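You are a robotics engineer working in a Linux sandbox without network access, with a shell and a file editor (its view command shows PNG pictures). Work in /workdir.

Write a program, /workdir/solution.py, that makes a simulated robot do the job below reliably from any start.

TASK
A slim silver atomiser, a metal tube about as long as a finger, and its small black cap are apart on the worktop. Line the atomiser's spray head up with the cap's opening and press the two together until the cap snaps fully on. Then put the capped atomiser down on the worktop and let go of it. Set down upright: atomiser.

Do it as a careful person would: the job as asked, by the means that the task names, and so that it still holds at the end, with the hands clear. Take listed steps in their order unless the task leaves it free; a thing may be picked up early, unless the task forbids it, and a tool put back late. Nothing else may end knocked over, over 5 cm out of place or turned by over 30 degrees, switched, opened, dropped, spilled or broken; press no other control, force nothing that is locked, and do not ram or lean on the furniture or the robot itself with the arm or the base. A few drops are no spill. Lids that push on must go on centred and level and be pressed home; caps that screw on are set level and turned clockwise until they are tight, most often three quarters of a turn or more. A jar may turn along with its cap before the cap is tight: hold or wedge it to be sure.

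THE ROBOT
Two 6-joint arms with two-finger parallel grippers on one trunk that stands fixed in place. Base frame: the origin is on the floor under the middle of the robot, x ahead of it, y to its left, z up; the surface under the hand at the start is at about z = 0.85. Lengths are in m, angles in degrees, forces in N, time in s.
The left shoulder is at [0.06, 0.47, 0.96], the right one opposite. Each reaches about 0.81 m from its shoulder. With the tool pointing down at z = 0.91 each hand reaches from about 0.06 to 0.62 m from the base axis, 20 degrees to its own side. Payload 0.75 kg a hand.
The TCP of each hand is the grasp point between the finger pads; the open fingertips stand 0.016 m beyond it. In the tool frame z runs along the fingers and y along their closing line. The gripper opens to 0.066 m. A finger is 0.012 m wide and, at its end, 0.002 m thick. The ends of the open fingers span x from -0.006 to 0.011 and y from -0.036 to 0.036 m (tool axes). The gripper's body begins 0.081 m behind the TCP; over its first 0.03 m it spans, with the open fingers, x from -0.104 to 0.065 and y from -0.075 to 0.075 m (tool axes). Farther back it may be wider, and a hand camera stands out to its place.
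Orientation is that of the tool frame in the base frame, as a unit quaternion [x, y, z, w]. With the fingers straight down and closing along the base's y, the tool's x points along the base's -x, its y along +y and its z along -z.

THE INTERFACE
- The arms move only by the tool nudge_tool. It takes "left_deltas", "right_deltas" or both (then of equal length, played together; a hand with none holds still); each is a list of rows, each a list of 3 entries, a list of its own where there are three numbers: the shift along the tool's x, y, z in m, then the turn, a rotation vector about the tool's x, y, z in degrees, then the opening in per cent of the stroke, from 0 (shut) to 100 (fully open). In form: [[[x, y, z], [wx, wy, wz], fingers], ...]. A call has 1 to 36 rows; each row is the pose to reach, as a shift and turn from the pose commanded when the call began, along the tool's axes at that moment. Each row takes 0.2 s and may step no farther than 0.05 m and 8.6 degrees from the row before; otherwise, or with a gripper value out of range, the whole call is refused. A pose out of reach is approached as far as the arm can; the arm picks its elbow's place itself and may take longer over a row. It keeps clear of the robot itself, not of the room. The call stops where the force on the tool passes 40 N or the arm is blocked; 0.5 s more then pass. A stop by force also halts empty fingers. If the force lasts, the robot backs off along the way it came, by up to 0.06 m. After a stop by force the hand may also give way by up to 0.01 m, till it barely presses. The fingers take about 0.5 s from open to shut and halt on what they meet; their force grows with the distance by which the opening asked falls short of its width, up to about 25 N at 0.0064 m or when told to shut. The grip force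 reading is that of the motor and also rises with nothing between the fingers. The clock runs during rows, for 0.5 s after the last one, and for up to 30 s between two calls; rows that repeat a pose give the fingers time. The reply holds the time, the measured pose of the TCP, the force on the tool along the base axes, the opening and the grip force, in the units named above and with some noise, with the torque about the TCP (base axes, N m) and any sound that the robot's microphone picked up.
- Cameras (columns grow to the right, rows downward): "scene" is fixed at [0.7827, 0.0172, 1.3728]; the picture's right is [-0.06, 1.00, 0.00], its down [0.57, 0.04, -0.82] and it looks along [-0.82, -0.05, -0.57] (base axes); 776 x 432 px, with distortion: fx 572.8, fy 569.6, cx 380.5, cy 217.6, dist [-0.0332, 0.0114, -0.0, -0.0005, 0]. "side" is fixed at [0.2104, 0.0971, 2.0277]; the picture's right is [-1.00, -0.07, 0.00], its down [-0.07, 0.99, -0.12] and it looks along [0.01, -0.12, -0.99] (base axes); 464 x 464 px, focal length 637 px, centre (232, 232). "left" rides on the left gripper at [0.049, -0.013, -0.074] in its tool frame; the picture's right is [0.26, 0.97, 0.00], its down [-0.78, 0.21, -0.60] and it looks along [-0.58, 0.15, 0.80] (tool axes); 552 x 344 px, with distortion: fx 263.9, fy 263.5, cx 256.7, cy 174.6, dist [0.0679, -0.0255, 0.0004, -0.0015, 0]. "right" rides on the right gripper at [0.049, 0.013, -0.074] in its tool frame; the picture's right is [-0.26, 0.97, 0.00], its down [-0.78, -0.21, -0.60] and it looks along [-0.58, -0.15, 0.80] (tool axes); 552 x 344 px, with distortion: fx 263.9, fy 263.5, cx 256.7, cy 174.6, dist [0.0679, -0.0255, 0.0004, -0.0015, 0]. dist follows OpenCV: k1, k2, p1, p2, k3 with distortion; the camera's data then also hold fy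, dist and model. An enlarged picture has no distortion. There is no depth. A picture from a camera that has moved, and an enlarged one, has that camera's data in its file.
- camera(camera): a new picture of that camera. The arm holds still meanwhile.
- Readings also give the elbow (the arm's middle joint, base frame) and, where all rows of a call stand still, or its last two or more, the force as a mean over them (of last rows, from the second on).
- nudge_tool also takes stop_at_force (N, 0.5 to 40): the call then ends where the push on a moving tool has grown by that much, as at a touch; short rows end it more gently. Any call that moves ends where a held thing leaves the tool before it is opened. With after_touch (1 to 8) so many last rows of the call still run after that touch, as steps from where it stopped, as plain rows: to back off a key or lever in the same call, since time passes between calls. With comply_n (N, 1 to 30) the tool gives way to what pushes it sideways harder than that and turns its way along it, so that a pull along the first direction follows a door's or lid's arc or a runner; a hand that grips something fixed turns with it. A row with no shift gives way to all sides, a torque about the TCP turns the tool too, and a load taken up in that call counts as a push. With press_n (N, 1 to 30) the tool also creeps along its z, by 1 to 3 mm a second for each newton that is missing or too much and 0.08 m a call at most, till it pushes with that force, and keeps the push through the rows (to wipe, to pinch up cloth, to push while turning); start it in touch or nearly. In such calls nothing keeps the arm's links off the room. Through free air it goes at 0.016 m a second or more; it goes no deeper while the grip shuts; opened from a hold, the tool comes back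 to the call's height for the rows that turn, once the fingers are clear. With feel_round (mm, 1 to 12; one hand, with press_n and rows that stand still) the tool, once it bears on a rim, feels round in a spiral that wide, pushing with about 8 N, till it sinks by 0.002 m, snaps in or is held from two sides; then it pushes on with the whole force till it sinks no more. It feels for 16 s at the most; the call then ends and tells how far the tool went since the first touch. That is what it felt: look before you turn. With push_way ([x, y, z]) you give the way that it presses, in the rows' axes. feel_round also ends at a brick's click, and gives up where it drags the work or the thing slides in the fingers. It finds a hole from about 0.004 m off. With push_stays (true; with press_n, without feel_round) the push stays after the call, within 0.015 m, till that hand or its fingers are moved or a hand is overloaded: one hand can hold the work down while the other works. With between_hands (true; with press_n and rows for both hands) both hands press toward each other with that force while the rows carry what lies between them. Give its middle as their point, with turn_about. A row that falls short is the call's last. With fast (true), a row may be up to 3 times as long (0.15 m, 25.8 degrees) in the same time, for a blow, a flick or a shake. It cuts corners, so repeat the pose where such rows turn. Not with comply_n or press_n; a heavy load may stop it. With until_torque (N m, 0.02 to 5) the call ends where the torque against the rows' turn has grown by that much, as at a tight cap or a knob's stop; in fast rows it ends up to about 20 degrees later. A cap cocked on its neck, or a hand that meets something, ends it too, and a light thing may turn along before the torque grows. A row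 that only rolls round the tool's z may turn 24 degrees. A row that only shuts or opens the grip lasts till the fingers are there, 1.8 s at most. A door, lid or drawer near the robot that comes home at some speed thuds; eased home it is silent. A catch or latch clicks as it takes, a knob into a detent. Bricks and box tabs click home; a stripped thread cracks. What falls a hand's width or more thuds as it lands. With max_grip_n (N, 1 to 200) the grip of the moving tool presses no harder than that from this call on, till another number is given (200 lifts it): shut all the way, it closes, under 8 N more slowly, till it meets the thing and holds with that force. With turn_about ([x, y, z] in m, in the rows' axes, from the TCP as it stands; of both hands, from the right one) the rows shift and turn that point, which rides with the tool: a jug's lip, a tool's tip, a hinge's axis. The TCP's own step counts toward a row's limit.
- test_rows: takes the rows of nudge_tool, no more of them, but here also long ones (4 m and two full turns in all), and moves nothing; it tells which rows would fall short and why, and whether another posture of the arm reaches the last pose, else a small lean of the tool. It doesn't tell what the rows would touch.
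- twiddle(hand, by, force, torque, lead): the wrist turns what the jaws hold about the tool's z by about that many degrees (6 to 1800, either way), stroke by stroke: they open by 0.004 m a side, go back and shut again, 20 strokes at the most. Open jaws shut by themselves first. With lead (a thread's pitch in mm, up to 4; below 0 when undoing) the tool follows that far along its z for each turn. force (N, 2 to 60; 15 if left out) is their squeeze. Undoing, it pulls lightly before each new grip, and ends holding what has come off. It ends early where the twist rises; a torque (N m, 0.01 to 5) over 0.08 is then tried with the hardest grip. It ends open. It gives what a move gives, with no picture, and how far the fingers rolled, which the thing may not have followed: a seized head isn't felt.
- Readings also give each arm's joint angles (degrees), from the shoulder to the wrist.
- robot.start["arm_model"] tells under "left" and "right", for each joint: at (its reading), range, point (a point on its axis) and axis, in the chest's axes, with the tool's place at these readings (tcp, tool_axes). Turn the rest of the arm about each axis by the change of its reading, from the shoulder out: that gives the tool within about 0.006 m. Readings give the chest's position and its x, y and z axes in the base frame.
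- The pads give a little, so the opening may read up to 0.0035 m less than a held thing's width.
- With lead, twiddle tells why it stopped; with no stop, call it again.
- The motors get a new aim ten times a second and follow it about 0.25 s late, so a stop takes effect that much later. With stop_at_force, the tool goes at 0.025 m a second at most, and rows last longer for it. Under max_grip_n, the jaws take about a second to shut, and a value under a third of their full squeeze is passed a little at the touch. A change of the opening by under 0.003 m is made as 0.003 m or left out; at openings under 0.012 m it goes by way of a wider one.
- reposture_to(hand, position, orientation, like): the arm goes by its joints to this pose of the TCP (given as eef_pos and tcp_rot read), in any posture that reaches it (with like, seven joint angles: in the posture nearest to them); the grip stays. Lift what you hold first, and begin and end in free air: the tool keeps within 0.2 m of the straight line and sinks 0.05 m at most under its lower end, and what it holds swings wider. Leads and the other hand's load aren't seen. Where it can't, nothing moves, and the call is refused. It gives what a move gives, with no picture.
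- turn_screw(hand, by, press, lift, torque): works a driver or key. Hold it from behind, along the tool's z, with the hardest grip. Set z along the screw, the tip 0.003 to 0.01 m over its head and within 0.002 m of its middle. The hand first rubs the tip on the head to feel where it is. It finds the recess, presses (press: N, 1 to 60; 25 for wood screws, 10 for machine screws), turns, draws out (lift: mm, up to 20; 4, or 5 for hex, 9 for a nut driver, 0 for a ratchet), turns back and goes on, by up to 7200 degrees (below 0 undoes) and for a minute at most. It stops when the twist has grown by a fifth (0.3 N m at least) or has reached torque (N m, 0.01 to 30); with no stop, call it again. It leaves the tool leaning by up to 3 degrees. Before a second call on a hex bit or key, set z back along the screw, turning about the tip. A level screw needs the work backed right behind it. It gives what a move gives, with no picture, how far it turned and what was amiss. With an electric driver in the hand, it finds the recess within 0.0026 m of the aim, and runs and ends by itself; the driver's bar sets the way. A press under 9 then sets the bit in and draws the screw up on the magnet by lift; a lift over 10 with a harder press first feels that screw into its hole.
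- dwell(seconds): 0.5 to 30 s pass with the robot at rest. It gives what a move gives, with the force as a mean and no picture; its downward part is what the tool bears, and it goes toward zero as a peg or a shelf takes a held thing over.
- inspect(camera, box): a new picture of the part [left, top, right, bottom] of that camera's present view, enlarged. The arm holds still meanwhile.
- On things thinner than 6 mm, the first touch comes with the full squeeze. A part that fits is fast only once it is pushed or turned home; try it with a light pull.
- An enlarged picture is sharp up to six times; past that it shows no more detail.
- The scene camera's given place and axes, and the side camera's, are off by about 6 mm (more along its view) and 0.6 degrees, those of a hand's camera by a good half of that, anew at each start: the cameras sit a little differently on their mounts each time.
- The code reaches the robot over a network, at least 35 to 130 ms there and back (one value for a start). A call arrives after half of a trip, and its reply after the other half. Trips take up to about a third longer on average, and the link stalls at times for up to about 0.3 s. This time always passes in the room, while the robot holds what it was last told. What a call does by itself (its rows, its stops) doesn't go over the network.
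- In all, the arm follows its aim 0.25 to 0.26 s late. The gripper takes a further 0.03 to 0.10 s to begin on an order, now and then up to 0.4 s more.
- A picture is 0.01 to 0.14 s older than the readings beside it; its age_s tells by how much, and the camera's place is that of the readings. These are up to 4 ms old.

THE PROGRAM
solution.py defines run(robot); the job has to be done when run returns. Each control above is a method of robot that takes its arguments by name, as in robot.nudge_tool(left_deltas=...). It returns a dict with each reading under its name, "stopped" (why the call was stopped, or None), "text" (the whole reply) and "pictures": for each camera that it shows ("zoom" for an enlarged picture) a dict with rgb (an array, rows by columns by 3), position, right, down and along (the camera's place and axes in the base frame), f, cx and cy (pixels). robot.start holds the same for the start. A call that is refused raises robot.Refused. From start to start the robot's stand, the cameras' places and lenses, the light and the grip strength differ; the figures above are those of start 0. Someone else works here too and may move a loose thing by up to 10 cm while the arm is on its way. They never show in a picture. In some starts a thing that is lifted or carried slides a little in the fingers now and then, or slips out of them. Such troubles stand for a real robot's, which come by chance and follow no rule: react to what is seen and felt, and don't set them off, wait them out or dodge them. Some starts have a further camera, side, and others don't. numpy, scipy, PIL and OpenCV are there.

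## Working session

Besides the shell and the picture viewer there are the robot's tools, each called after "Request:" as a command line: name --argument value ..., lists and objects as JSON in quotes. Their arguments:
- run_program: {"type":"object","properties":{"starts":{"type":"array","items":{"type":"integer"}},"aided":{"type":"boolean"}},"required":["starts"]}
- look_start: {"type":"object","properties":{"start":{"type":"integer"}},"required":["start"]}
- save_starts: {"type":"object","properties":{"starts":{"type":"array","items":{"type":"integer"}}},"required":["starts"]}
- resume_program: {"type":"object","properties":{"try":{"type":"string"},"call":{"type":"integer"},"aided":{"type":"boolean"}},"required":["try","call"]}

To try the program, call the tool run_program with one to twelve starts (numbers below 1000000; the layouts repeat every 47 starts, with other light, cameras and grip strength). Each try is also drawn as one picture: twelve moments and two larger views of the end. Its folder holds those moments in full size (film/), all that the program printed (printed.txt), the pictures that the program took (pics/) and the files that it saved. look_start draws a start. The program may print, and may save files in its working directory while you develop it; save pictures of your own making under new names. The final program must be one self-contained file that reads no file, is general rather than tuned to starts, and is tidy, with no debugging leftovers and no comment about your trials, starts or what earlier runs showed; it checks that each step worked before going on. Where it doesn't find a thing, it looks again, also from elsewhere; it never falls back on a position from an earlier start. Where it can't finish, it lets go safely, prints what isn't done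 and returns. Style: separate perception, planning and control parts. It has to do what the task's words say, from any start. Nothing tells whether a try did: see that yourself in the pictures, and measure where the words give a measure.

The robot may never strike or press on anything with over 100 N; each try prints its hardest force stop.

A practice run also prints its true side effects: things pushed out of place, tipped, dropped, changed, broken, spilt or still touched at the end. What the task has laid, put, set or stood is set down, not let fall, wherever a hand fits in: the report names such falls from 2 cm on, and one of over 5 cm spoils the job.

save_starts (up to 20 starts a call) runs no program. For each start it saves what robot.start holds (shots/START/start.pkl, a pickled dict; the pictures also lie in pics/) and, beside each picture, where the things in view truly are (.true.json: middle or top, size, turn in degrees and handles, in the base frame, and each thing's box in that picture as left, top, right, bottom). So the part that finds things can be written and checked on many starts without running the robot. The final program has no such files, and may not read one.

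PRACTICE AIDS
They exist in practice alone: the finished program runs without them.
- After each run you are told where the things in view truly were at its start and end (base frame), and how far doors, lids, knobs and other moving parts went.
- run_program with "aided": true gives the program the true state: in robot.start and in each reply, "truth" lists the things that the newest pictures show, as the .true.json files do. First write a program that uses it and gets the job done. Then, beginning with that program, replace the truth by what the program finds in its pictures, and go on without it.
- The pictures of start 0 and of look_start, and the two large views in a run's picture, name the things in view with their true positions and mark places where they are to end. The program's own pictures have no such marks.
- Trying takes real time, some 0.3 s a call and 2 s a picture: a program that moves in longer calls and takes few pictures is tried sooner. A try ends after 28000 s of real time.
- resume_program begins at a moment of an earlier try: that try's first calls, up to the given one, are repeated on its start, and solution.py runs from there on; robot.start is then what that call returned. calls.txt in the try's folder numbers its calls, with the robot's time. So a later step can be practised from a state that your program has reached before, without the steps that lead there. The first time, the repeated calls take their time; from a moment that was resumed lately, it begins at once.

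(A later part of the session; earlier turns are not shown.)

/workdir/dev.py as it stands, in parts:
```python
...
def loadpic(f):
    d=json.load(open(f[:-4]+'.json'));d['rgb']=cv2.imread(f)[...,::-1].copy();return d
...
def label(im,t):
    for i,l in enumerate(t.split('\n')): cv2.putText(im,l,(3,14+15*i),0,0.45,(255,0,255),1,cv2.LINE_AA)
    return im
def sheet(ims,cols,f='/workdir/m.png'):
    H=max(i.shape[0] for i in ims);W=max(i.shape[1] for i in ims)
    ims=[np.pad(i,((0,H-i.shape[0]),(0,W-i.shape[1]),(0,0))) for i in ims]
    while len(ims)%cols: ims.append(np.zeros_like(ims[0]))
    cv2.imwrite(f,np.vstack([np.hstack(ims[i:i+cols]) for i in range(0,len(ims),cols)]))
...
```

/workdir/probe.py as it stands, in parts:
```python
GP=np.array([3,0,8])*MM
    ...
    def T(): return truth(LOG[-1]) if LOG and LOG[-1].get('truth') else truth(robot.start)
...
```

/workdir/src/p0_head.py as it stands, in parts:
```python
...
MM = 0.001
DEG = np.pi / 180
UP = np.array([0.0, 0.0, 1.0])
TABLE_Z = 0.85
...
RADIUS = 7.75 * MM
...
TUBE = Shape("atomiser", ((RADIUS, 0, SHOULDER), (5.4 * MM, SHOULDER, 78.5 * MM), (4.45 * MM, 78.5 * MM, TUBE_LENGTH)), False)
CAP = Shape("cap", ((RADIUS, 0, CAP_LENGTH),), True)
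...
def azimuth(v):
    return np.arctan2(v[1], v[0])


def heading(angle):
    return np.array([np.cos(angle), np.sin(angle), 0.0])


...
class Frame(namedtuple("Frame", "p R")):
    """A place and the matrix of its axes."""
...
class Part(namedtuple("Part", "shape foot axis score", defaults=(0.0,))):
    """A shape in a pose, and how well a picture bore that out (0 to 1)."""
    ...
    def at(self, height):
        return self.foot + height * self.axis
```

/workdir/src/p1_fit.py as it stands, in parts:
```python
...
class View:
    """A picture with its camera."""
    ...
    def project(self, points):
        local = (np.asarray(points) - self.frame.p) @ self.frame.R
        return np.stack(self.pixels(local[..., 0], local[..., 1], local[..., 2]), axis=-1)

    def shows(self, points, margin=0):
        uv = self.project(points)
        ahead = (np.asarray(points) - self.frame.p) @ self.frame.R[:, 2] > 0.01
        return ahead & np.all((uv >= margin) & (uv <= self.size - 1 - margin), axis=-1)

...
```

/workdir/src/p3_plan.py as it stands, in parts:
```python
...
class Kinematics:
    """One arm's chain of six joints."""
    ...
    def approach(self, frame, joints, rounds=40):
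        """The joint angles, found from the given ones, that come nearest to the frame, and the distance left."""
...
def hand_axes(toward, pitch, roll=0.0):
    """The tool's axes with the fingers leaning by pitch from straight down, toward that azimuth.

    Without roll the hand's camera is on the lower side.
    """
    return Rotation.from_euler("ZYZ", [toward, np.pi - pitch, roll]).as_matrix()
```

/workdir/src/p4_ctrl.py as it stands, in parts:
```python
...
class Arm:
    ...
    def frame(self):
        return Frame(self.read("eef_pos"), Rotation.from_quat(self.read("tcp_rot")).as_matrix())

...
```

```bash
cd /workdir; cat src/p3_plan.py src/p4_ctrl.py harness.py probe.py dev.py
```

```text
# ======================================================================================= planning

class Kinematics:
    """One arm's chain of six joints."""

    JOINTS = [0, 1, 3, 4, 5, 6]

    def __init__(self, start, side):
        model = start["arm_model"][side]
        chest = Frame(np.array(start["chest position"], float), np.array(start["chest axes"], float).T)
        self.zero = np.radians(model["at"])[self.JOINTS]
        self.limits = np.radians(model["range"])[self.JOINTS].T
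        self.points = np.array(model["point"])[self.JOINTS] @ chest.R.T + chest.p
        self.axes = unit(np.array(model["axis"])[self.JOINTS] @ chest.R.T)
        self.tool = chest @ Frame(np.array(model["tcp"]), Rotation.from_matrix(np.transpose(model["tool_axes"])).as_matrix())
        self.shoulder = self.points[1]

    def chain(self, joints):
        """The tool's frame and its Jacobian."""
        link, points, axes = Frame(np.zeros(3), np.eye(3)), [], []
        for point, axis, angle in zip(self.points, self.axes, joints - self.zero):
            points.append(link.p + link.R @ point)
            axes.append(link.R @ axis)
            rotation = turn(axis * angle)
            link = link @ Frame(point - rotation @ point, rotation)
        tool = link @ self.tool
        return tool, np.vstack([np.cross(axes, tool.p - np.array(points)).T, np.transpose(axes)])

    def pose(self, joints):
        return self.chain(joints)[0]

    def approach(self, frame, joints, rounds=40):
        """The joint angles, found from the given ones, that come nearest to the frame, and the distance left."""
        weights = np.array([1, 1, 1, 0.2, 0.2, 0.2])
        for _ in range(rounds):
            tool, jacobian = self.chain(joints)
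            error = weights * np.r_[frame.p - tool.p, rotvec(frame.R @ tool.R.T)]
            if error @ error < 1e-11:
                break
            jacobian = weights[:, None] * jacobian
            damping = (1e-6 + 0.05 * error @ error) * np.eye(6)
            joints = np.clip(joints + np.linalg.solve(jacobian.T @ jacobian + damping, jacobian.T @ error), *self.limits)
        return joints, np.linalg.norm(error)


def hand_axes(toward, pitch, roll=0.0):
    """The tool's axes with the fingers leaning by pitch from straight down, toward that azimuth.

    Without roll the hand's camera is on the lower side.
    """
    return Rotation.from_euler("ZYZ", [toward, np.pi - pitch, roll]).as_matrix()


# ======================================================================================== control

class Link:
    """The robot with its latest readings."""

    def __init__(self, robot):
        self.robot = robot
        self.reading = robot.start

    def call(self, control, **arguments):
        reply = getattr(self.robot, control)(**arguments)
        if "left_eef_pos" in reply:
            self.reading = reply
        return reply


class Arm:
    """Moves one hand along joint paths, aiming ahead by what the soft joints lose to friction and load."""

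    SAG = np.radians([0, -0.35, 0, 0, 0, 0])
    FRICTION = np.radians([0.08, 0.8, 0.25, 0.1, 0.1, 0.05])
    STIFFNESS = np.array([200.0, 216.0, 380.0, 60.0, 165.0, 60.0])

    def __init__(self, link, side):
        self.link, self.side = link, side
        self.kinematics = Kinematics(link.robot.start, side)
        self.aim = self.kinematics.pose(self.joints + self.SAG)
        self.opening = 100.0

    def read(self, name):
        return np.array(self.link.reading[f"{self.side}_{name}"], float)

    @property
    def frame(self):
        return Frame(self.read("eef_pos"), Rotation.from_quat(self.read("tcp_rot")).as_matrix())

    @property
    def joints(self):
        return self.kinematics.approach(self.frame, np.radians(self.read("joint angles"))[Kinematics.JOINTS])[0]

    @property
    def fingers(self):
        return Fingers(self.frame, float(self.read("gripper_width")))

    def send(self, aims, **options):
        """Play the frames as rows. Returns the last reply."""
        for first in range(0, len(aims), 36):
            batch = aims[first:first + 36]
            steps = [self.aim.inverse() @ aim for aim in batch]
            rows = [[step.p.tolist(), np.degrees(rotvec(step.R)).tolist(), self.opening] for step in steps]
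            reply = self.link.call("nudge_tool", **{f"{self.side}_deltas": rows}, **options)
            self.aim = self.frame if reply["stopped"] else batch[-1]
            if reply["stopped"]:
                break
        return reply

    def rows_through(self, aims, stride=0.03):
        """Frames through the joint aims, close enough together to be rows."""
        frames, joints = [self.aim], self.kinematics.approach(self.aim, self.joints)[0]
        for aim in aims:
            for count in range(1, 200):
                more = [self.kinematics.pose(joints + (aim - joints) * k / count) for k in range(1, count + 1)]
                pairs = zip(frames[-1:] + more, more)
                if all(np.linalg.norm(b.p - a.p) < stride and np.linalg.norm(rotvec(a.R.T @ b.R)) < 8 * DEG for a, b in pairs):
                    break
            frames, joints = frames + more, aim
        return frames[1:]

    def follow(self, path, force=(0, 0, 0), free=True):
        """Go along a joint path and push with the force at its end.

        Rows are relative, so after a move through free air the aim is tied anew to where the hand came to rest.
        """
        way, last, aims = np.zeros(6), self.joints, []
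        for joints in path:
            way, last = np.clip(way + (joints - last) / (0.08 * DEG), -1, 1), joints
            aims.append(joints + self.SAG + way * self.FRICTION)
        aims[-1] = aims[-1] + self.kinematics.chain(last)[1][:3].T @ force / self.STIFFNESS
        rows = self.rows_through(aims)
        reply = self.send(rows + rows[-1:])
        if free and not reply["stopped"]:
            joints = self.joints
            lead = np.clip(aims[-1] - self.SAG - joints, -self.FRICTION, self.FRICTION)
            self.aim = self.kinematics.pose(joints + self.SAG + np.where(np.abs(way) == 1, way * self.FRICTION, lead))
        return reply

    def line_through(self, targets, step):
        start, joints, path = self.frame, self.joints, []
        for target in targets:
            twist = rotvec(target.R @ start.R.T)
            count = int(max(1, np.ceil(np.linalg.norm(target.p - start.p) / step), np.ceil(np.linalg.norm(twist) / (6 * DEG))))
            for share in np.arange(1, count + 1) / count:
                frame = Frame(start.p + share * (target.p - start.p), turn(share * twist) @ start.R)
                joints = self.kinematics.approach(frame, joints)[0]
                path.append(joints)
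            start = target
        return path

    def move(self, *targets, step=0.02, **options):
        """Go straight from target to target."""
        return self.follow(self.line_through(targets, step), **options)

    def lower_to_touch(self, at_most, way=-UP, start=None):
        """Go down in short steps till the hand stops following them, then ease off. Tells whether it touched."""
        start, stalled, step = start or self.frame, 0.0, 5 * MM
        for count in range(1, int(at_most / step) + 3):
            before = self.frame.p
            self.move(start.shifted(count * step * way), step=step / 2, free=False)
            lost = step - (self.frame.p - before) @ way
            stalled = stalled + lost if lost > step / 2 and count > 1 else 0.0
            if stalled > 1.3 * step:
                break
        self.move(self.frame, free=False)
        return stalled > 1.3 * step

    def set_opening(self, opening, rows=3):
        self.opening = float(opening)
        return self.send([self.aim] * rows)


# ---- development harness
import pickle, time
np.set_printoptions(precision=4, suppress=True, linewidth=200)
LOG = []
_call = Link.call
def _logged(self, control, **arguments):
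    reply = _call(self, control, **arguments)
    entry = {k: v for k, v in reply.items() if k != 'pictures'}
    entry['control'] = control; entry['tag'] = TAG[0]; entry['args'] = {k: v for k, v in arguments.items() if 'deltas' not in k}
    entry['pictures'] = {c: {k: v for k, v in p.items() if k != 'rgb'} for c, p in reply.get('pictures', {}).items()}
    for c, p in reply.get('pictures', {}).items():
        entry['file'] = f'v{len(LOG):03d}.png'; cv2.imwrite(entry['file'], p['rgb'][..., ::-1])
    entry['reading'] = {k: v for k, v in self.reading.items() if k not in ('pictures', 'text', 'truth', 'arm_model')}
    LOG.append(entry)
    return reply
Link.call = _logged
TAG = ['']
_send = Arm.send
def _send_logged(self, aims, **o):
    q0 = self.joints
    r = _send(self, aims, **o)
    q = self.joints
    LOG[-1]['ctl'] = dict(side=self.side, q0=q0, q=q, qc=self.kinematics.approach(self.aim, q)[0], n=len(aims),
                          tau=self.kinematics.chain(q)[1].T @ np.r_[self.read('ft_force'), self.read('wrist_torque')])
    return r
Arm.send = _send_logged
def save_log():
    pickle.dump(LOG, open('log.pkl', 'wb'))
def truth(r): return {t['name']: t for t in r['truth']}
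def extra(r): return [l[:70] for l in r['text'].split('\n') if not l.startswith(('left', 'right', 'chest', 't:'))]
def st(a, tag):
    r = a.link.reading
    print(tag, 't', r['t'], 'p', a.frame.p, 'F', a.read('ft_force'), 'w', a.read('gripper_width'), a.read('grip_force'), 'q', np.round(np.degrees(a.joints)), extra(r))
def show(r):
    T = truth(r); print('   truth', [(T[n]['centre'], T[n]['yaw'], T[n]['tilt']) for n in ('atomiser', 'atomiser cap') if n in T]); return T
_view_of = Camera.view_of
def _view_logged(self, picture):
    v = _view_of(self, picture)
    if LOG and LOG[-1].get('file'): LOG[-1]['frame'] = tuple(v.frame); LOG[-1]['cam'] = self.name
    return v
Camera.view_of = _view_logged
def note(**k): LOG[-1].setdefault('note', {}).update({a: (b.shape.name, b.foot, b.axis, b.score) if isinstance(b, Part) else b for a, b in k.items()})
GP=np.array([3,0,8])*MM
def go(robot):
    link=Link(robot);L=Arm(link,'left');R=Arm(link,'right')
    cl,cr,cs=Camera(link,'left',L),Camera(link,'right',R),Camera(link,'scene')
    cl.calibrate(cl.first);cr.calibrate(cr.first)
    def T(): return truth(LOG[-1]) if LOG and LOG[-1].get('truth') else truth(robot.start)
    known=truth(robot.start)
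    def tr(): 
        known.update(T());return np.array(known['atomiser']['centre']),np.array(known['atomiser cap']['centre'])
    def shot(cam,tag,part=None,z=None,m=0.012,**k):
        TAG[0]=tag
        v=cam.picture() if part is None else cam.close_up([part.at(h) for h in (z or (0,part.length))],m)
        note(**k);tr();return v
    A,C=tr();X=np.array([1.,0,0])
    L.move(Frame(np.array([0.33,0.27,1.03]),hand_axes(-40*DEG,20*DEG)))
    Rg=hand_axes(0,30*DEG,np.pi)
    q=R.joints;q[5]-=np.pi
    q,e=R.kinematics.approach(Frame(A+[-0.02,0,0.12],Rg),q)
    R.follow([q])
    R.move(Frame(A-Rg[:,2]*0.06,Rg))
    shot(cr,'tube_hover');A,C=tr();tube=Part(TUBE,A+0.043*X,-X);note(tube=tube)
    shot(cr,'tube_hover',tube,m=0.02,tube=tube)
    G=tube.at(0.042)-Rg@GP
    R.opening=70.;R.move(Frame(G+[0,0,0.015],Rg))
    shot(cr,'tube_near',tube=tube)
    R.lower_to_touch(0.04,start=Frame(np.r_[G[:2],R.frame.p[2]],Rg));R.set_opening(0)
    def held(arm,shape,h,pitch):
        ax=np.array([-np.sin(pitch),0,-np.cos(pitch)]);return Part(shape,GP-h*ax,ax)
    tube=held(R,TUBE,0.042,60*DEG)
    shot(cr,'tube_shut',tube=R.frame@tube)
    R.move(R.frame.shifted(0.05*UP))
    shot(cr,'tube_lift',tube=R.frame@tube)
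    Rs=hand_axes(55*DEG,60*DEG);S=np.array([A[0]+0.02,A[1]+0.05,0.915])
    q,e=R.kinematics.approach(Frame(S,Rs),np.radians([35,15,100,0,20,0]))
    R.follow([q])
    shot(cr,'tube_up',tube=R.frame@tube)
    R.lower_to_touch(0.05)
    t=R.frame@tube
    shot(cr,'tube_stand',tube=t);shot(cr,'tube_stand_head',t,(0.058,0.088),tube=t);shot(cr,'tube_stand_foot',t,(0,0.03),tube=t);show(LOG[-1])
    shot(cs,'tube_stand_scene',t,tube=t)
    A,C=tr();cap=Part(CAP,C-0.0125*UP,UP)
    Rc=hand_axes(-55*DEG,40*DEG)
    for back in (0.06,0.025,0.0):
        L.move(Frame(cap.at(0.015)-Rc@GP-Rc[:,2]*back,Rc),step=0.01)
        if back==0.06: shot(cl,'cap_hover');A,C=tr();cap=Part(CAP,C-0.0125*UP,UP);note(cap=cap)
        v=shot(cl,'cap_near',cap,m=0.025 if back==0.06 else 0.012,cap=cap)
        s=0.008 if back==0.06 else 0.003
        cap=fit_part(v,cap,np.eye(3)*s,np.eye(3)[:2]*0.06,lambda p:L.fingers.cover(p,v.frame.p));note(fit=cap)
        if back==0: print('cap fit',round(cap.score,2),np.round((cap.middle-C)*1000,1),np.round(cap.axis/DEG,1)[:2],'in tool',np.round((L.frame.inverse()@cap).at(0.015)*1000,1))
        if back==0.06: L.opening=70.
    cap=L.frame.inverse()@cap;cap=cap._replace(foot=cap.foot-[0,cap.middle[1],0])
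    L.set_opening(0)
    shot(cl,'cap_shut',L.frame@cap,cap=L.frame@cap)
    L.move(L.frame.shifted(0.11*UP))
    shot(cl,'cap_lift',L.frame@cap,cap=L.frame@cap)
    for i,gap in enumerate((0.02,0.010,0.005)):
        A,C=tr()
        P=L.frame.p+A+[0,0,0.043+0.0125+gap]-C
        L.move(Frame(P+0.012*UP,Rc),Frame(P,Rc),step=0.01 if i else 0.02)
        c=L.frame@cap;t=R.frame@tube
        tl=Part(TUBE,c.foot-(0.086+gap)*UP,UP);cR=Part(CAP,t.at(0.086+gap),t.axis)
        shot(cl,f'align{i}',tl,(0.05,0.111+gap),0.008,cap=c,tube=tl)
        shot(cr,f'align{i}',t,(0.06,0.105+gap),0.008,cap=cR,tube=t)
    shot(cs,'align_scene',t,(0,0.115),cap=cR,tube=t);show(LOG[-1])
    TAG[0]='insert';link.grips=(float(L.read('grip_force')),float(R.read('grip_force')))
    P0=L.frame;A,C=tr();depth=C[2]-A[2]-0.036;snapped=False
    for d in (depth-0.012,depth+0.004):
        r=L.move(P0.shifted(-d*UP),step=0.003,free=False);print('  down',round(d*1000),np.round((L.frame.p-P0.p)*1000,1),L.read('ft_force'),extra(r));snapped|='snap' in r['text']
        if P0.p[2]-L.frame.p[2]<d-0.004: break
    if P0.p[2]-L.frame.p[2]<depth-0.005:
        shot(cl,'stuck',tl,(0.05,0.116),0.008,cap=L.frame@cap,tube=tl)
        r=L.send([L.aim]*10,press_n=10,feel_round=5,push_way=list(L.aim.R.T@-UP));print('  feel',np.round((L.frame.p-P0.p)*1000,1),extra(r));snapped|='snap' in r['text']
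    for f in (8,13,18):
        if snapped: break
        r=L.move(L.frame.shifted(-0.001*UP),force=-f*UP,free=False);print('  press',f,np.round((L.frame.p-P0.p)*1000,1),extra(r));snapped|='snap' in r['text']
    L.move(L.frame,free=False)
    shot(cl,'pressed',tl,(0.04,0.095),0.008,cap=L.frame@cap,tube=tl)
    L.set_opening(60)
    shot(cl,'let_go',tl,(0.04,0.095),0.008,cap=L.frame@cap,tube=tl)
    L.move(L.frame.shifted(-0.05*Rc[:,2]))
    t=R.frame@tube
    shot(cl,'capped',tube=tl);shot(cr,'capped',tube=t);shot(cs,'capped_scene',t,tube=t)
    R.set_opening(30);R.set_opening(70);shot(cr,'released',tube=t)
    R.move(R.frame.shifted(-0.04*Rs[:,2]+0.01*UP));shot(cr,'clear',tube=t);shot(cs,'clear_scene',t,tube=t);print('SNAPPED',snapped,'grip',R.link.grips)
def run(robot):
    try: go(robot)
    finally: save_log()
import json,glob,pickle,time,sys
exec(''.join(open(f).read() for f in sorted(glob.glob('/workdir/src/p*.py'))))
np.set_printoptions(precision=4,suppress=True,linewidth=200)
def loadpic(f):
    d=json.load(open(f[:-4]+'.json'));d['rgb']=cv2.imread(f)[...,::-1].copy();return d
def draw(view,parts,covered=None,S=2,img=None,crop=None):
    im=cv2.resize(view.rgb[...,::-1],None,fx=S,fy=S,interpolation=cv2.INTER_CUBIC) if img is None else img
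    allp=[]
    for i,p in enumerate(parts):
        o=Outline(view,p,covered)
        if len(o.rows)==0: continue
        uv=view.project(o.points(p));allp.append(uv)
        for u in uv: cv2.circle(im,tuple(np.round(((u+.5)*S-.5)*16).astype(int).tolist()),20,[(0,0,255),(0,255,0),(255,0,0)][i%3],-1,cv2.LINE_AA,4)
    if crop and allp:
        a=np.vstack(allp)*S;c=(a.min(0)+a.max(0))/2;h=max((a.max(0)-a.min(0)).max()/2*1.15,30)
        M=np.array([[crop/(2*h),0,crop/2-c[0]*crop/(2*h)],[0,crop/(2*h),crop/2-c[1]*crop/(2*h)]])
        im=cv2.warpAffine(im,M,(crop,crop),flags=cv2.INTER_AREA)
    return im
def label(im,t):
    for i,l in enumerate(t.split('\n')): cv2.putText(im,l,(3,14+15*i),0,0.45,(255,0,255),1,cv2.LINE_AA)
    return im
def sheet(ims,cols,f='/workdir/m.png'):
    H=max(i.shape[0] for i in ims);W=max(i.shape[1] for i in ims)
    ims=[np.pad(i,((0,H-i.shape[0]),(0,W-i.shape[1]),(0,0))) for i in ims]
    while len(ims)%cols: ims.append(np.zeros_like(ims[0]))
    cv2.imwrite(f,np.vstack([np.hstack(ims[i:i+cols]) for i in range(0,len(ims),cols)]))
def loadlog(run):
    L=pickle.load(open(f'/workdir/runs/{run}/log.pkl','rb'))
    for e in L: e['run']=run
    return L
def viewof(e):
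    p=dict(list(e['pictures'].values())[0]);p['rgb']=cv2.imread(f"/workdir/runs/{e['run']}/{e['file']}")[...,::-1].copy()
    return View(p,Frame(*e['frame']) if 'frame' in e else None)
def handof(e,h):
    r=e['reading'];return Fingers(Frame(np.array(r[h+'_eef_pos']),Rotation.from_quat(r[h+'_tcp_rot']).as_matrix()),r[h+'_gripper_width'])
SH={s.name:s for s in (TUBE,CAP,CAPPED)}
def partof(t): return Part(SH[t[0]],*t[1:])
def pick(L,tag,cam=None,k=0):
    E=[e for e in L if e['tag']==tag and e.get('file') and (cam is None or e.get('cam')==cam)]
    return E[k] if len(E)>(k if k>=0 else -k-1) else None
def thumb(e,W=390,t=''):
    im=viewof(e).rgb[...,::-1];im=cv2.resize(im,(W,int(W*im.shape[0]/im.shape[1])),interpolation=cv2.INTER_AREA)
    return label(im,f"{e['run'][4:]} {e['tag']} {e.get('cam')} {t}")
```

```bash
cd /workdir; cat e15.py; cat e13.py; cat e16.py; cat shots/3/pics/*scene.true.json | head -60; ls runs
```

```text
from dev import *
from multiprocessing import Pool
RUNS=['016_start2']+['017_start%d'%s for s in (3,4,6,7,8,13,20)]
def cover(e,v): 
    f=handof(e,e['cam']);return lambda p:f.cover(p,v.frame.p)
def inhand(e,v,g,pivot,s=1):
    y=handof(e,e['cam']).tool.R[:,1];n=np.cross(g.axis,y)
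    return fit_part(v,g,[g.axis*6*MM*s,n*3*MM*s,y*0.5*MM],[n*6*DEG*s,y*0.7*DEG],cover(e,v),pivot)
def job(a):
    run,tag,cam,k=a;L=loadlog(run);e=pick(L,tag,cam,k);v=viewof(e);g=partof(e['note']['tube']);c=cover(e,v) if cam!='scene' else None;t=time.time()
    T=handof(e,cam).tool if cam!='scene' else None
    if tag=='tube_hover': f=[fit_part(v,g,np.diag([12,12,6])*MM,[[0,5*DEG,0],[0,0,3*DEG]],c)];txt=np.round((f[0].middle-g.middle)*1000,1)
    elif cam=='scene': f=[fit_part(v,g,np.eye(3)*8*MM,np.eye(3)[:2]*4*DEG)];txt=np.round(f[0].axis[:2]/DEG,1)
    elif cam=='right':
        f=[inhand(e,v,g,0.042)];h=T.inverse()@f[0];txt=np.r_[np.round(h.at(0.086)*1000,1),round(np.degrees(np.arctan2(-h.axis[0],-h.axis[2])),1)]
        if 'align' in tag: f.append(fit_part(v,partof(e['note']['cap']),np.eye(3)*6*MM,np.eye(3)[:2]*3*DEG,c,0))
    else:
        f=[fit_part(v,g,np.eye(3)*6*MM,np.eye(3)[:2]*3*DEG,c,0.08),inhand(e,v,partof(e['note']['cap']),0.015,0.4)];txt=''
    if len(f)>1: txt=f"{txt}\n{np.round((f[1].foot-f[0].at(0.086))*1000,1)}"
    return label(draw(v,f,c,crop=260),f"{run[9:]} {tag} {[round(p.score,2) for p in f]} {time.time()-t:.1f}s\n{txt}")
if __name__=='__main__':
    S=eval(sys.argv[1]);runs=RUNS[eval(sys.argv[2])] if len(sys.argv)>2 else RUNS
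    with Pool(2) as P: ims=P.map(job,[(r,*s) for r in runs for s in S])
    sheet(ims,6)
from dev import *
from scipy.spatial import cKDTree
B={'housing':((-104,-24,-130),(-55,24,-88)),'mount':((-60,-18,-125),(-15,18,-100)),'rail':((-25,-75,-111),(25,75,-81)),'low':((25,-30,-111),(65,30,-81)),'wrist':((-25,-30,-220),(25,30,-111))}
def pts(w):
    P=[];N=[]
    for n,(lo,hi) in B.items():
        g=np.stack(np.meshgrid(*[np.linspace(a,b,int((b-a)/5)+2) for a,b in zip(lo,hi)]),-1).reshape(-1,3)*MM;P.append(g);N+=[n]*len(g)
    g=np.stack(np.meshgrid(np.arange(-40,30,2.),np.arange(-70,70,2.),np.arange(-80,17,2.)),-1).reshape(-1,3)*MM
    g=g[Fingers(Frame(np.zeros(3),np.eye(3)),w).contain(g,0)&(np.abs(g[:,1])<w/2+0.035)];P.append(g);N+=['finger']*len(g)
    return np.vstack(P),np.array(N)
P,N=pts(0.0145)
def dist(Fr,Fl,body=False):
    k=(N!='finger') if body else np.ones(len(N),bool)
    a=Fr.p+P[k]@Fr.R.T;b=Fl.p+P@Fl.R.T;d,i=cKDTree(a).query(b);j=d.argmin();return '%4.0f %s-%s'%(d[j]*1000,N[k][i[j]][:4],N[j][:4])
GP=np.array([3,0,8])*MM
def conf(sep,pr,pl,hr=0.042):
    Rr=hand_axes(sep/2*DEG,pr*DEG);Rl=hand_axes(-sep/2*DEG,pl*DEG)
    return Frame(hr*UP-Rr@GP,Rr),Frame(0.0813*UP-Rl@GP,Rl)
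for pr,pl in ((60,40),(60,50),(65,45),(65,50),(55,50),(50,50),(45,50),(40,40)):
    print(pr,pl,[dist(*conf(s,pr,pl),True) for s in (90,110,130,150,180)],dist(*conf(130,pr,pl)))
L=loadlog('017_start6')
for i in (48,51,54): print(dist(handof(L[i],'right').tool,handof(L[i],'left').tool))
from dev import *
for s in (3,4,6,7,8,13,20):
    L=loadlog('017_start%d'%s)
    e=[e for e in L if e['tag']=='tube_lift' and 'ctl' in e][-1];c=e['ctl']
    F=handof(e,'right').tool
    print(s,'n',c['n'],'q0',np.round(np.degrees(c['q0'])),'q',np.round(np.degrees(c['q'])),'qc',np.round(np.degrees(c['qc'])),'roterr',np.round(np.degrees(rotvec(F.R@hand_axes(55*DEG,60*DEG).T)),1),e['reading']['right_joint angles'],round(e['reading']['t']-L[L.index(e)-1]['reading']['t'],1) if 0 else '')
{"time_s": 0.0, "things": [{"name": "atomiser", "centre": [0.367, -0.05, 0.858], "size": [0.016, 0.016, 0.086], "yaw": -90.0, "tilt": 90, "foot_top_z": [0.85, 0.866], "box": [282, 290, 335, 330]}, {"name": "worktop", "top": [0.63, -0.17, 0.85], "size": [1.28, 0.66], "yaw": -90.0}, {"name": "atomiser cap", "centre": [0.4, 0.08, 0.862], "size": [0.016, 0.016, 0.025], "yaw": -90.0, "tilt": 0, "foot_top_z": [0.85, 0.875], "box": [350, 367, 363, 388]}, {"name": "cereal bowl", "centre": [0.61, 0.22, 0.884], "size": [0.15, 0.148, 0.068], "yaw": -90.0, "tilt": 0, "foot_top_z": [0.85, 0.918]}, {"name": "sponge", "centre": [0.58, 0.38, 0.866], "corners": [[0.629, 0.402, 0.853], [0.541, 0.417, 0.853], [0.531, 0.358, 0.867], [0.619, 0.343, 0.879]], "top_z": 0.882}, {"name": "slice of bread", "centre": [0.629, 0.019, 0.863], "corners": [[0.684, -0.02, 0.86], [0.667, 0.076, 0.863], [0.568, 0.051, 0.867], [0.589, -0.036, 0.859]], "top_z": 0.869, "box": [138, 411, 220, 442]}, {"name": "side plate", "centre": [0.63, 0.02, 0.86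], "size": [0.2, 0.197, 0.02], "yaw": -90.0, "tilt": 0, "foot_top_z": [0.85, 0.87], "box": [88, 387, 254, 442]}, {"name": "kitchen scale tare button", "centre": [0.554, -0.255, 0.869], "handles": [[0.554, -0.255, 0.871]], "moves": "slides", "axis": [0.0, 0.0, -1.0], "now": -0.0, "shut_open": [0.0, 0.002], "box": [107, 290, 121, 301]}, {"name": "top left drawer", "centre": [0.492, 0.278, 0.689], "handles": [[0.244, 0.278, 0.74]], "moves": "slides", "axis": [-1.0, 0.0, 0.0], "now": 0.0, "shut_open": [0.0, 0.4]}, {"name": "dish brush", "centre": [0.735, 0.24, 0.87], "size": [0.25, 0.05, 0.039], "yaw": -87.0, "tilt": 0, "foot_top_z": [0.85, 0.889], "handles": [[0.731, 0.305, 0.863]]}, {"name": "kitchen scale", "centre": [0.64, -0.2, 0.859], "size": [0.17, 0.22, 0.018], "yaw": -90.0, "tilt": 0, "foot_top_z": [0.85, 0.868], "box": [-19, 281, 176, 442]}]}004_start0
005_start0
006_start0
007_start0
008_start0
009_start0
010_start0
011_start1
012_start1
013_start1
013_start2
014_start0
015_start0
016_start2
017_start13
017_start20
017_start3
017_start4
017_start5
017_start6
017_start7
017_start8
```

View /workdir/start0/pics/000_scene.png

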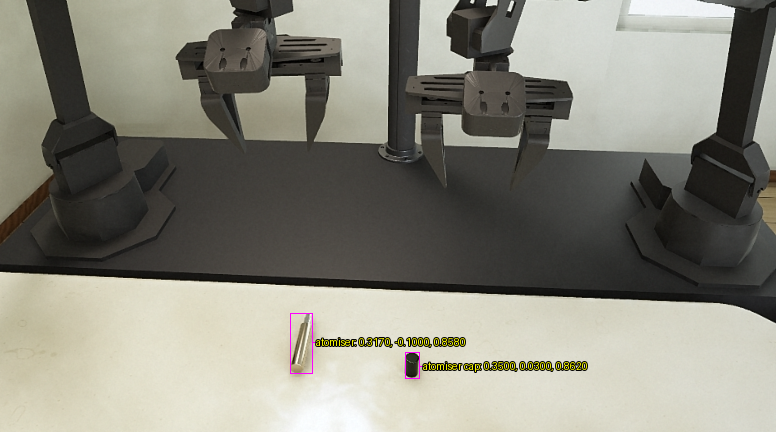

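```bash
cd /workdir; cat > v1.py <<'E'
from dev import *
cam=sys.argv[1];ims=[]
for s in eval(sys.argv[2]):
    f=glob.glob(f'shots/{s}/pics/*{cam}.png')
    if not f: continue
    im=cv2.imread(f[0]);W=int(sys.argv[3]);im=cv2.resize(im,(W,int(W*im.shape[0]/im.shape[1])),interpolation=cv2.INTER_AREA);ims.append(label(im,str(s)))
sheet(ims,int(sys.argv[4]))
E
python v1.py scene "range(1,25)" 390 4; cp m.png m0.png; python v1.py right "range(1,17)" 390 4; cp m.png m1.png; ls shots/*/pics/*side.png | wc -l
```

```text
60
```

View /workdir/m0.png

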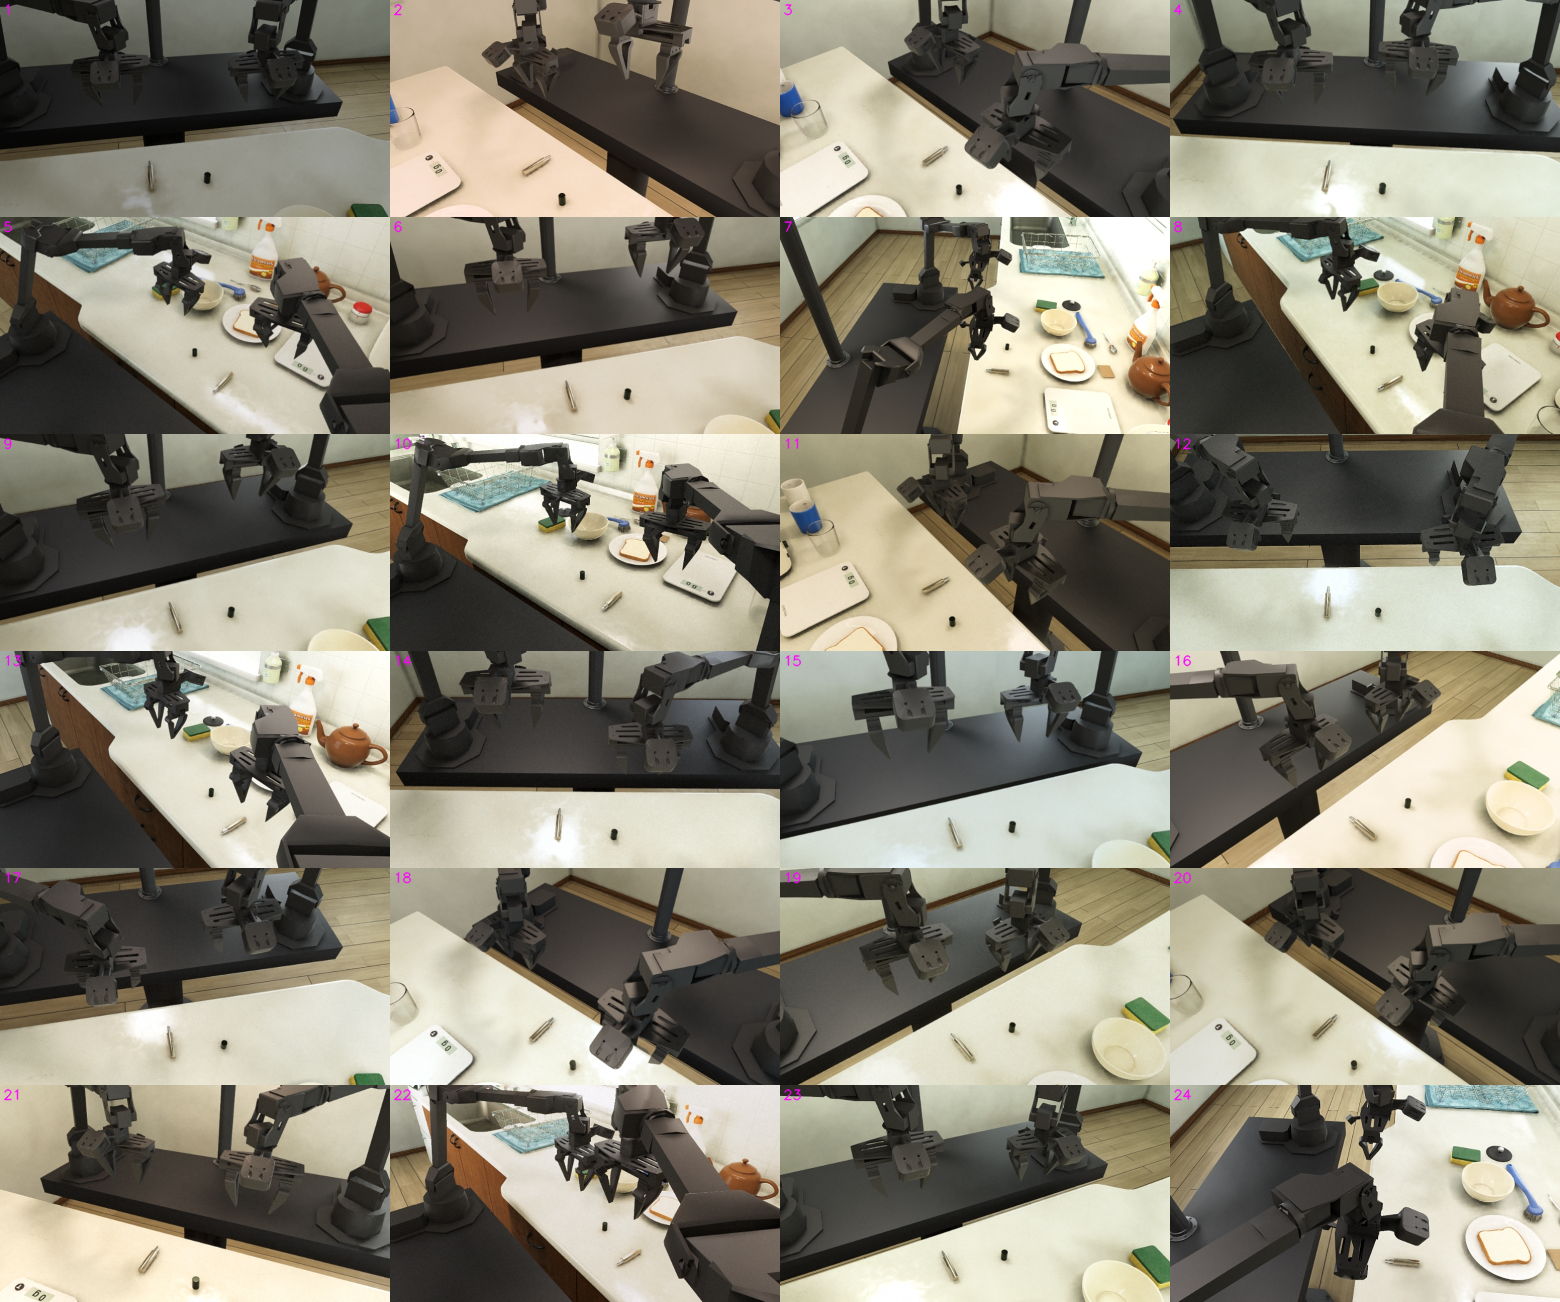

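View /workdir/m1.png

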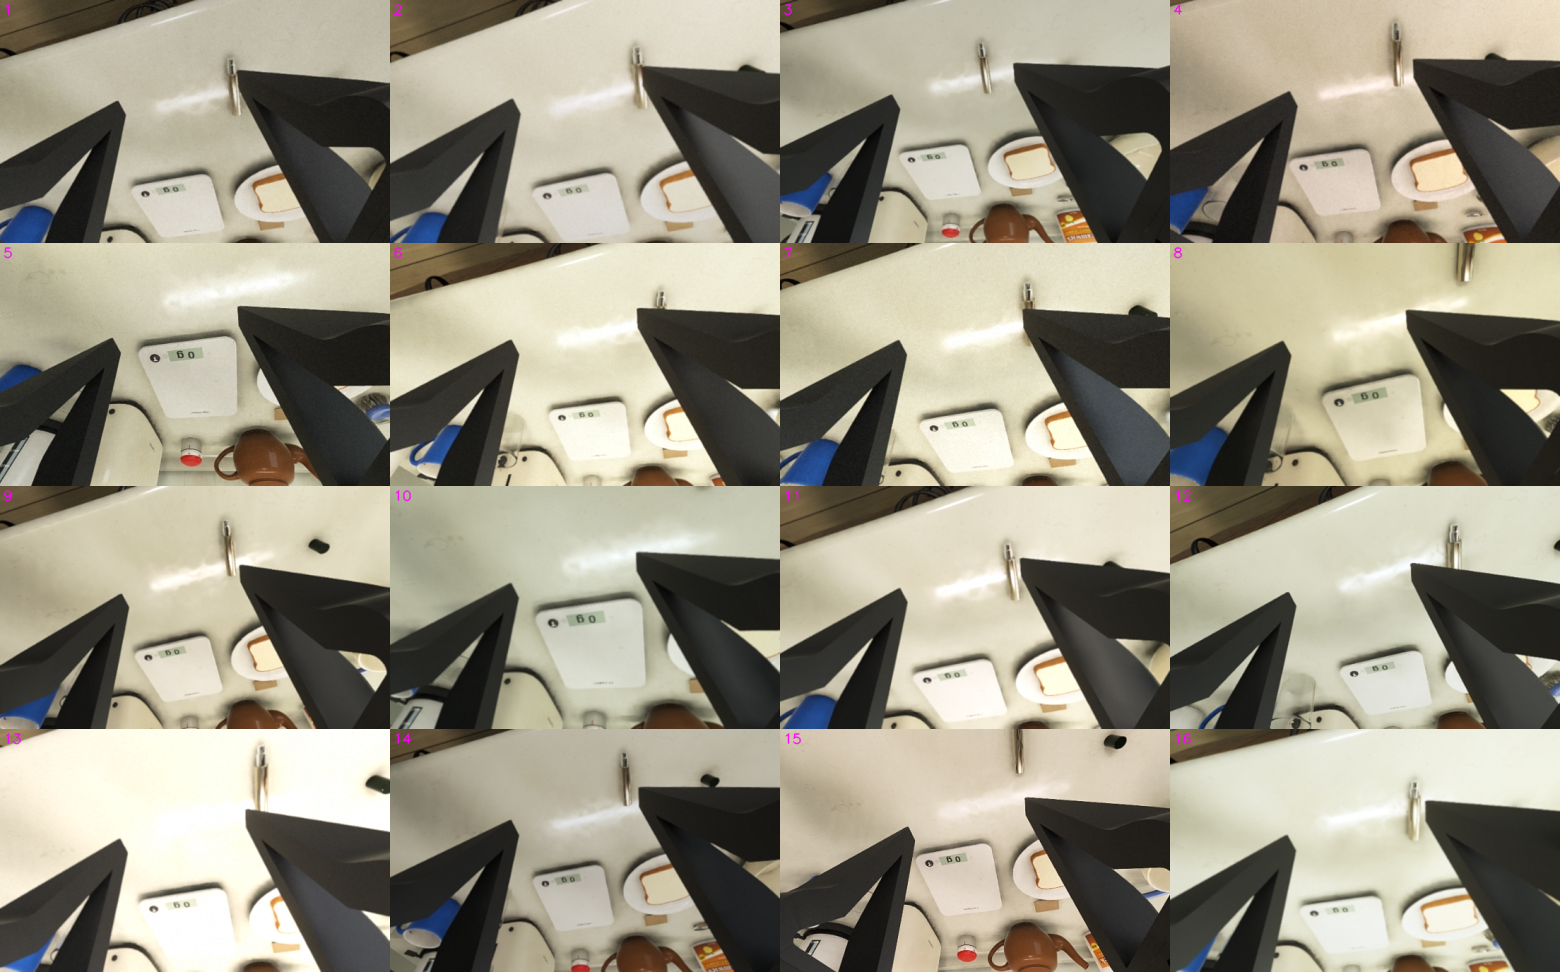

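```bash
cd /workdir; cat > src/p2_map.py <<'E'


Blob = namedtuple("Blob", "middle direction length width darkness isolation")


class TopView:
    """A picture redrawn as a map of the worktop within the arms' reach."""

    CELL = 1.5 * MM
    CORNER, EXTENT = np.array([0.12, -0.5]), np.array([0.58, 1.0])

    def __init__(self, view):
        self.view = view
        cells = np.moveaxis(np.indices((self.EXTENT / self.CELL).astype(int)), 0, -1)
        self.places = np.dstack([self.CORNER + cells * self.CELL, np.full(cells.shape[:2], TABLE_Z + RADIUS)])
        pixels = view.project(self.places).astype(np.float32)
        grey = cv2.remap(cv2.cvtColor(view.rgb, cv2.COLOR_RGB2GRAY), pixels, None, cv2.INTER_LINEAR, borderMode=cv2.BORDER_REPLICATE)
        self.seen = view.shows(self.places)
        self.grey = cv2.GaussianBlur(grey.astype(np.float32), (0, 0), 0.7) + 4
        self.ground = cv2.medianBlur(grey, 51).astype(np.float32) + 4

    def blobs(self):
        """Small patches that are darker than the surface around them."""
        shade = (1 - self.grey / self.ground) * self.seen * (self.ground > 50)
        for threshold in (0.1, 0.22, 0.55):
            mask = cv2.morphologyEx((shade > threshold).astype(np.uint8), cv2.MORPH_CLOSE, np.ones((5, 5), np.uint8))
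            count, labels, stats, _ = cv2.connectedComponentsWithStats(mask)
            for label in range(1, count):
                column, row, columns, rows, area = stats[label]
                if area < 50 or max(columns, rows) > 110:
                    continue
                window = np.s_[max(row - 10, 0):row + rows + 10, max(column - 10, 0):column + columns + 10]
                inside = labels[window] == label
                distance = cv2.distanceTransform((~inside).astype(np.uint8), cv2.DIST_L2, 3)
                ring = self.grey[window][(distance > 4) & (distance < 10)]
                places = self.places[window][inside]
                across, along = np.linalg.eigh(np.cov(places[:, :2].T))[1].T
                (a0, a1), (b0, b1) = (np.percentile(places[:, :2] @ way, [1, 99]) for way in (along, across))
                middle = np.r_[along * (a0 + a1) / 2 + across * (b0 + b1) / 2, places[0, 2]]
                isolation = np.mean(np.abs(ring / np.median(ring) - 1) < 0.12)
                yield Blob(middle, np.r_[along, 0], a1 - a0, b1 - b0, np.percentile(shade[window][inside], 60), isolation)

    def footprint(self, part, directions):
        """How far the part's image on the map extends along each direction."""
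        eye, across = self.view.frame.p, np.linalg.svd(part.axis[None])[2][1:]
        circle = np.array([[np.cos(a), np.sin(a)] for a in np.arange(12) * np.pi / 6]) @ across
        points = np.vstack([part.at(z) + r * circle for r, *ends in part.shape.sections for z in ends])
        places = eye + (points - eye) * ((self.places[0, 0, 2] - eye[2]) / np.minimum(points[:, 2:] - eye[2], -0.01))
        return np.ptp(places @ np.transpose(directions), axis=0)

    def guesses(self, shape):
        """Resting poses of the shape that would explain a blob, the likeliest first."""
        length, eye, found = shape.sections[-1][2], self.view.frame.p, []
        for blob in self.blobs():
            raised = eye + (blob.middle - eye) * (TABLE_Z + length / 2 - eye[2]) / (blob.middle[2] - eye[2])
            turns = np.arange(4) * np.pi / 4 if shape.black else [0]
            lying = [heading(azimuth(blob.direction) + angle) for angle in turns]
            for middle, axis in [(raised, UP)] + [(blob.middle, axis) for axis in lying]:
                part = Part(shape, middle - axis * length / 2, axis)
                expected = self.footprint(part, [blob.direction, np.cross(UP, blob.direction)])
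                misfit = (np.array([blob.length, blob.width]) - expected) / (0.15 * expected + [3 * MM, 5 * MM])
                tone = np.clip((blob.darkness - 0.45) / 0.3, 0, 1)
                score = np.exp(-0.5 * misfit @ misfit) * blob.isolation ** 2 * (tone if shape.black else 1 - 0.7 * tone)
                found.append(part._replace(score=score))
        distinct = []
        for part in sorted(found, key=lambda part: -part.score):
            if part.score > 0.08 and not any(np.linalg.norm(part.middle - other.middle) < 0.015
                                             and abs(part.axis @ other.axis) > 0.9 for other in distinct):
                distinct.append(part)
        return distinct
E
cat > f1.py <<'E'
from dev import *
from multiprocessing import Pool
def job(a):
    s,cam=a;f=glob.glob(f'shots/{s}/pics/*{cam}.png')[0];v=View(loadpic(f));T={t['name']:t for t in json.load(open(glob.glob(f'shots/{s}/pics/*scene.true.json')[0]))['things']}
    t=time.time();tv=TopView(v);out=[]
    for sh,n in ((TUBE,'atomiser'),(CAP,'atomiser cap')):
        G=tv.guesses(sh);c=np.array(T[n]['centre'])
        ok=[i for i,g in enumerate(G) if np.linalg.norm(g.middle-c)<(0.03 if cam in('scene','side') else 0.05) and g.standing==sh.black]
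        wrong=[g.score for g in G if np.linalg.norm(g.middle-c)>0.05]
        out.append((ok[0] if ok else -1,round(G[ok[0]].score,2) if ok else 0,round(max(wrong,default=0),2),len(G),round(np.linalg.norm(G[ok[0]].middle-c)*1000) if ok else 0, round(np.degrees(np.arcsin(abs(G[ok[0]].axis[1])))) if ok else 0))
    return s,out,time.time()-t
if __name__=='__main__':
    for cam in sys.argv[1:]:
        with Pool(2) as P: R=P.map(job,[(s,cam) for s in range(60)])
        for k in (0,1):
            A=np.array([r[1][k] for r in R]);ok=A[:,0]>=0
            print(cam,k,'rank',np.bincount(A[:,0].astype(int)+1),'score',np.percentile(A[ok,1],[0,10,50]),'wrong',np.percentile(A[:,2],[50,90,100]),'n',A[:,3].max(),'err',np.percentile(A[ok,4],[50,90,100]),'yaw',A[ok,5].max(),'missed',[r[0] for r in R if r[1][k][0]<0][:12])
        print(np.mean([r[2] for r in R]))
E
python f1.py scene side right left
```

```text
scene 0 rank [ 0 53  5  1  1] score [0.49  0.603 0.8  ] wrong [0.41  0.751 0.9  ] n 9.0 err [ 8. 16. 22.] yaw 4.0 missed []
scene 1 rank [ 2 44 14] score [0.38  0.745 0.98 ] wrong [0.15  0.333 0.47 ] n 13.0 err [ 7.  13.3 23. ] yaw 0.0 missed [24, 55]
0.10965961615244547
side 0 rank [ 6 47  6  0  1] score [0.09  0.513 0.78 ] wrong [0.415 0.791 0.94 ] n 16.0 err [ 5.  9. 14.] yaw 6.0 missed [0, 3, 14, 17, 24, 46]
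side 1 rank [ 6 41  1  0  3  2  3  1  2  1] score [0.1  0.2  0.82] wrong [0.345 0.52  0.7  ] n 28.0 err [ 4.5 10.  12. ] yaw 0.0 missed [9, 13, 20, 25, 37, 47]
0.14737184047698976
right 0 rank [39 18  0  1  0  1  1] score [0.13 0.36 0.59] wrong [0.32  0.691 0.81 ] n 9.0 err [10. 21. 22.] yaw 9.0 missed [1, 2, 5, 6, 7, 8, 10, 12, 13, 17, 18, 19]
right 1 rank [31 24  3  0  0  0  0  1  0  1] score [0.12  0.388 0.74 ] wrong [0.23  0.321 0.4  ] n 14.0 err [13.  25.2 42. ] yaw 0.0 missed [1, 2, 3, 4, 5, 6, 8, 10, 11, 12, 16, 17]
0.09953557252883911
left 0 rank [43  4  5  3  4  0  1] score [0.08  0.086 0.2  ] wrong [0.255 0.701 0.8  ] n 10.0 err [16.  25.8 29. ] yaw 7.0 missed [1, 3, 4, 5, 7, 9, 10, 11, 12, 14, 16, 18]
left 1 rank [25 19  2  6  2  2  3  0  0  1] score [0.08  0.102 0.35 ] wrong [0.225 0.32  0.36 ] n 14.0 err [11.  30.6 43. ] yaw 0.0 missed [1, 2, 6, 7, 11, 13, 15, 19, 22, 23, 27, 28]
0.09039574861526489
```

```bash
cd /workdir; python e15.py "[('align0','left',0),('align0','right',0),('align2','left',0),('align2','right',0),('cap_lift','left',0)][:4]+[('tube_stand','right',0),('tube_stand_scene','scene',0)]" "slice(1,8,2)"; cat > f2.py <<'E'
from dev import *
st=pickle.load(open('shots/0/start.pkl','rb'));K={s:Kinematics(st,s) for s in ('left','right')};GP=np.array([3,0,8])*MM
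for sp in ((0.34,-0.1),(0.39,-0.05),(0.44,0.0),(0.34,0.0),(0.44,-0.1)):
    for side,h,p,azs in (('left',0.085,47,(-65,-55,-45,-35)),('right',0.042,60,(65,75,85,95))):
        o=[]
        for az in azs:
            R=hand_axes(az*DEG,p*DEG);F=Frame(np.r_[sp,0.85+h]-R@GP,R);b=None
            for a in (-80,0,80):
                q,e=K[side].approach(F,np.radians([35,15,100,a,40,-a]))
                if e<1e-3 and q[4]>0: b=q
            o.append(None if b is None else np.round(np.degrees(b[3:])).astype(int).tolist())
        print(sp,side,round(azimuth(np.r_[sp,0]-K[side].shoulder)/DEG),o)
E
python f2.py
```

```text
(0.34, -0.1) left -64 [[3, 22, -4], [-21, 24, 27], [-36, 31, 49], [-43, 40, 62]]
(0.34, -0.1) right 53 [[142, 28, -156], [119, 34, -143], [101, 42, -135], [88, 50, -130]]
(0.39, -0.05) left -58 [[20, 21, -25], [-7, 20, 9], [-30, 24, 40], [-42, 33, 58]]
(0.39, -0.05) right 52 [[132, 23, -145], [110, 31, -131], [94, 40, -124], [83, 49, -120]]
(0.44, 0.0) left -51 [[34, 24, -45], [12, 19, -15], [-18, 19, 22], [-37, 26, 49]]
(0.44, 0.0) right 51 [[115, 19, -126], [96, 29, -115], [84, 39, -110], [75, 50, -107]]
(0.34, 0.0) left -59 [[25, 14, -30], [-19, 13, 22], [-45, 20, 57], [-53, 30, 73]]
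(0.34, 0.0) right 59 [[155, 18, -161], [123, 24, -138], [103, 32, -126], [90, 42, -121]]
(0.44, -0.1) left -56 [[15, 32, -21], [-2, 30, 3], [-19, 33, 26], [-31, 40, 44]]
(0.44, -0.1) right 44 [[115, 29, -134], [98, 38, -126], [86, 47, -121], [76, 56, -119]]
```

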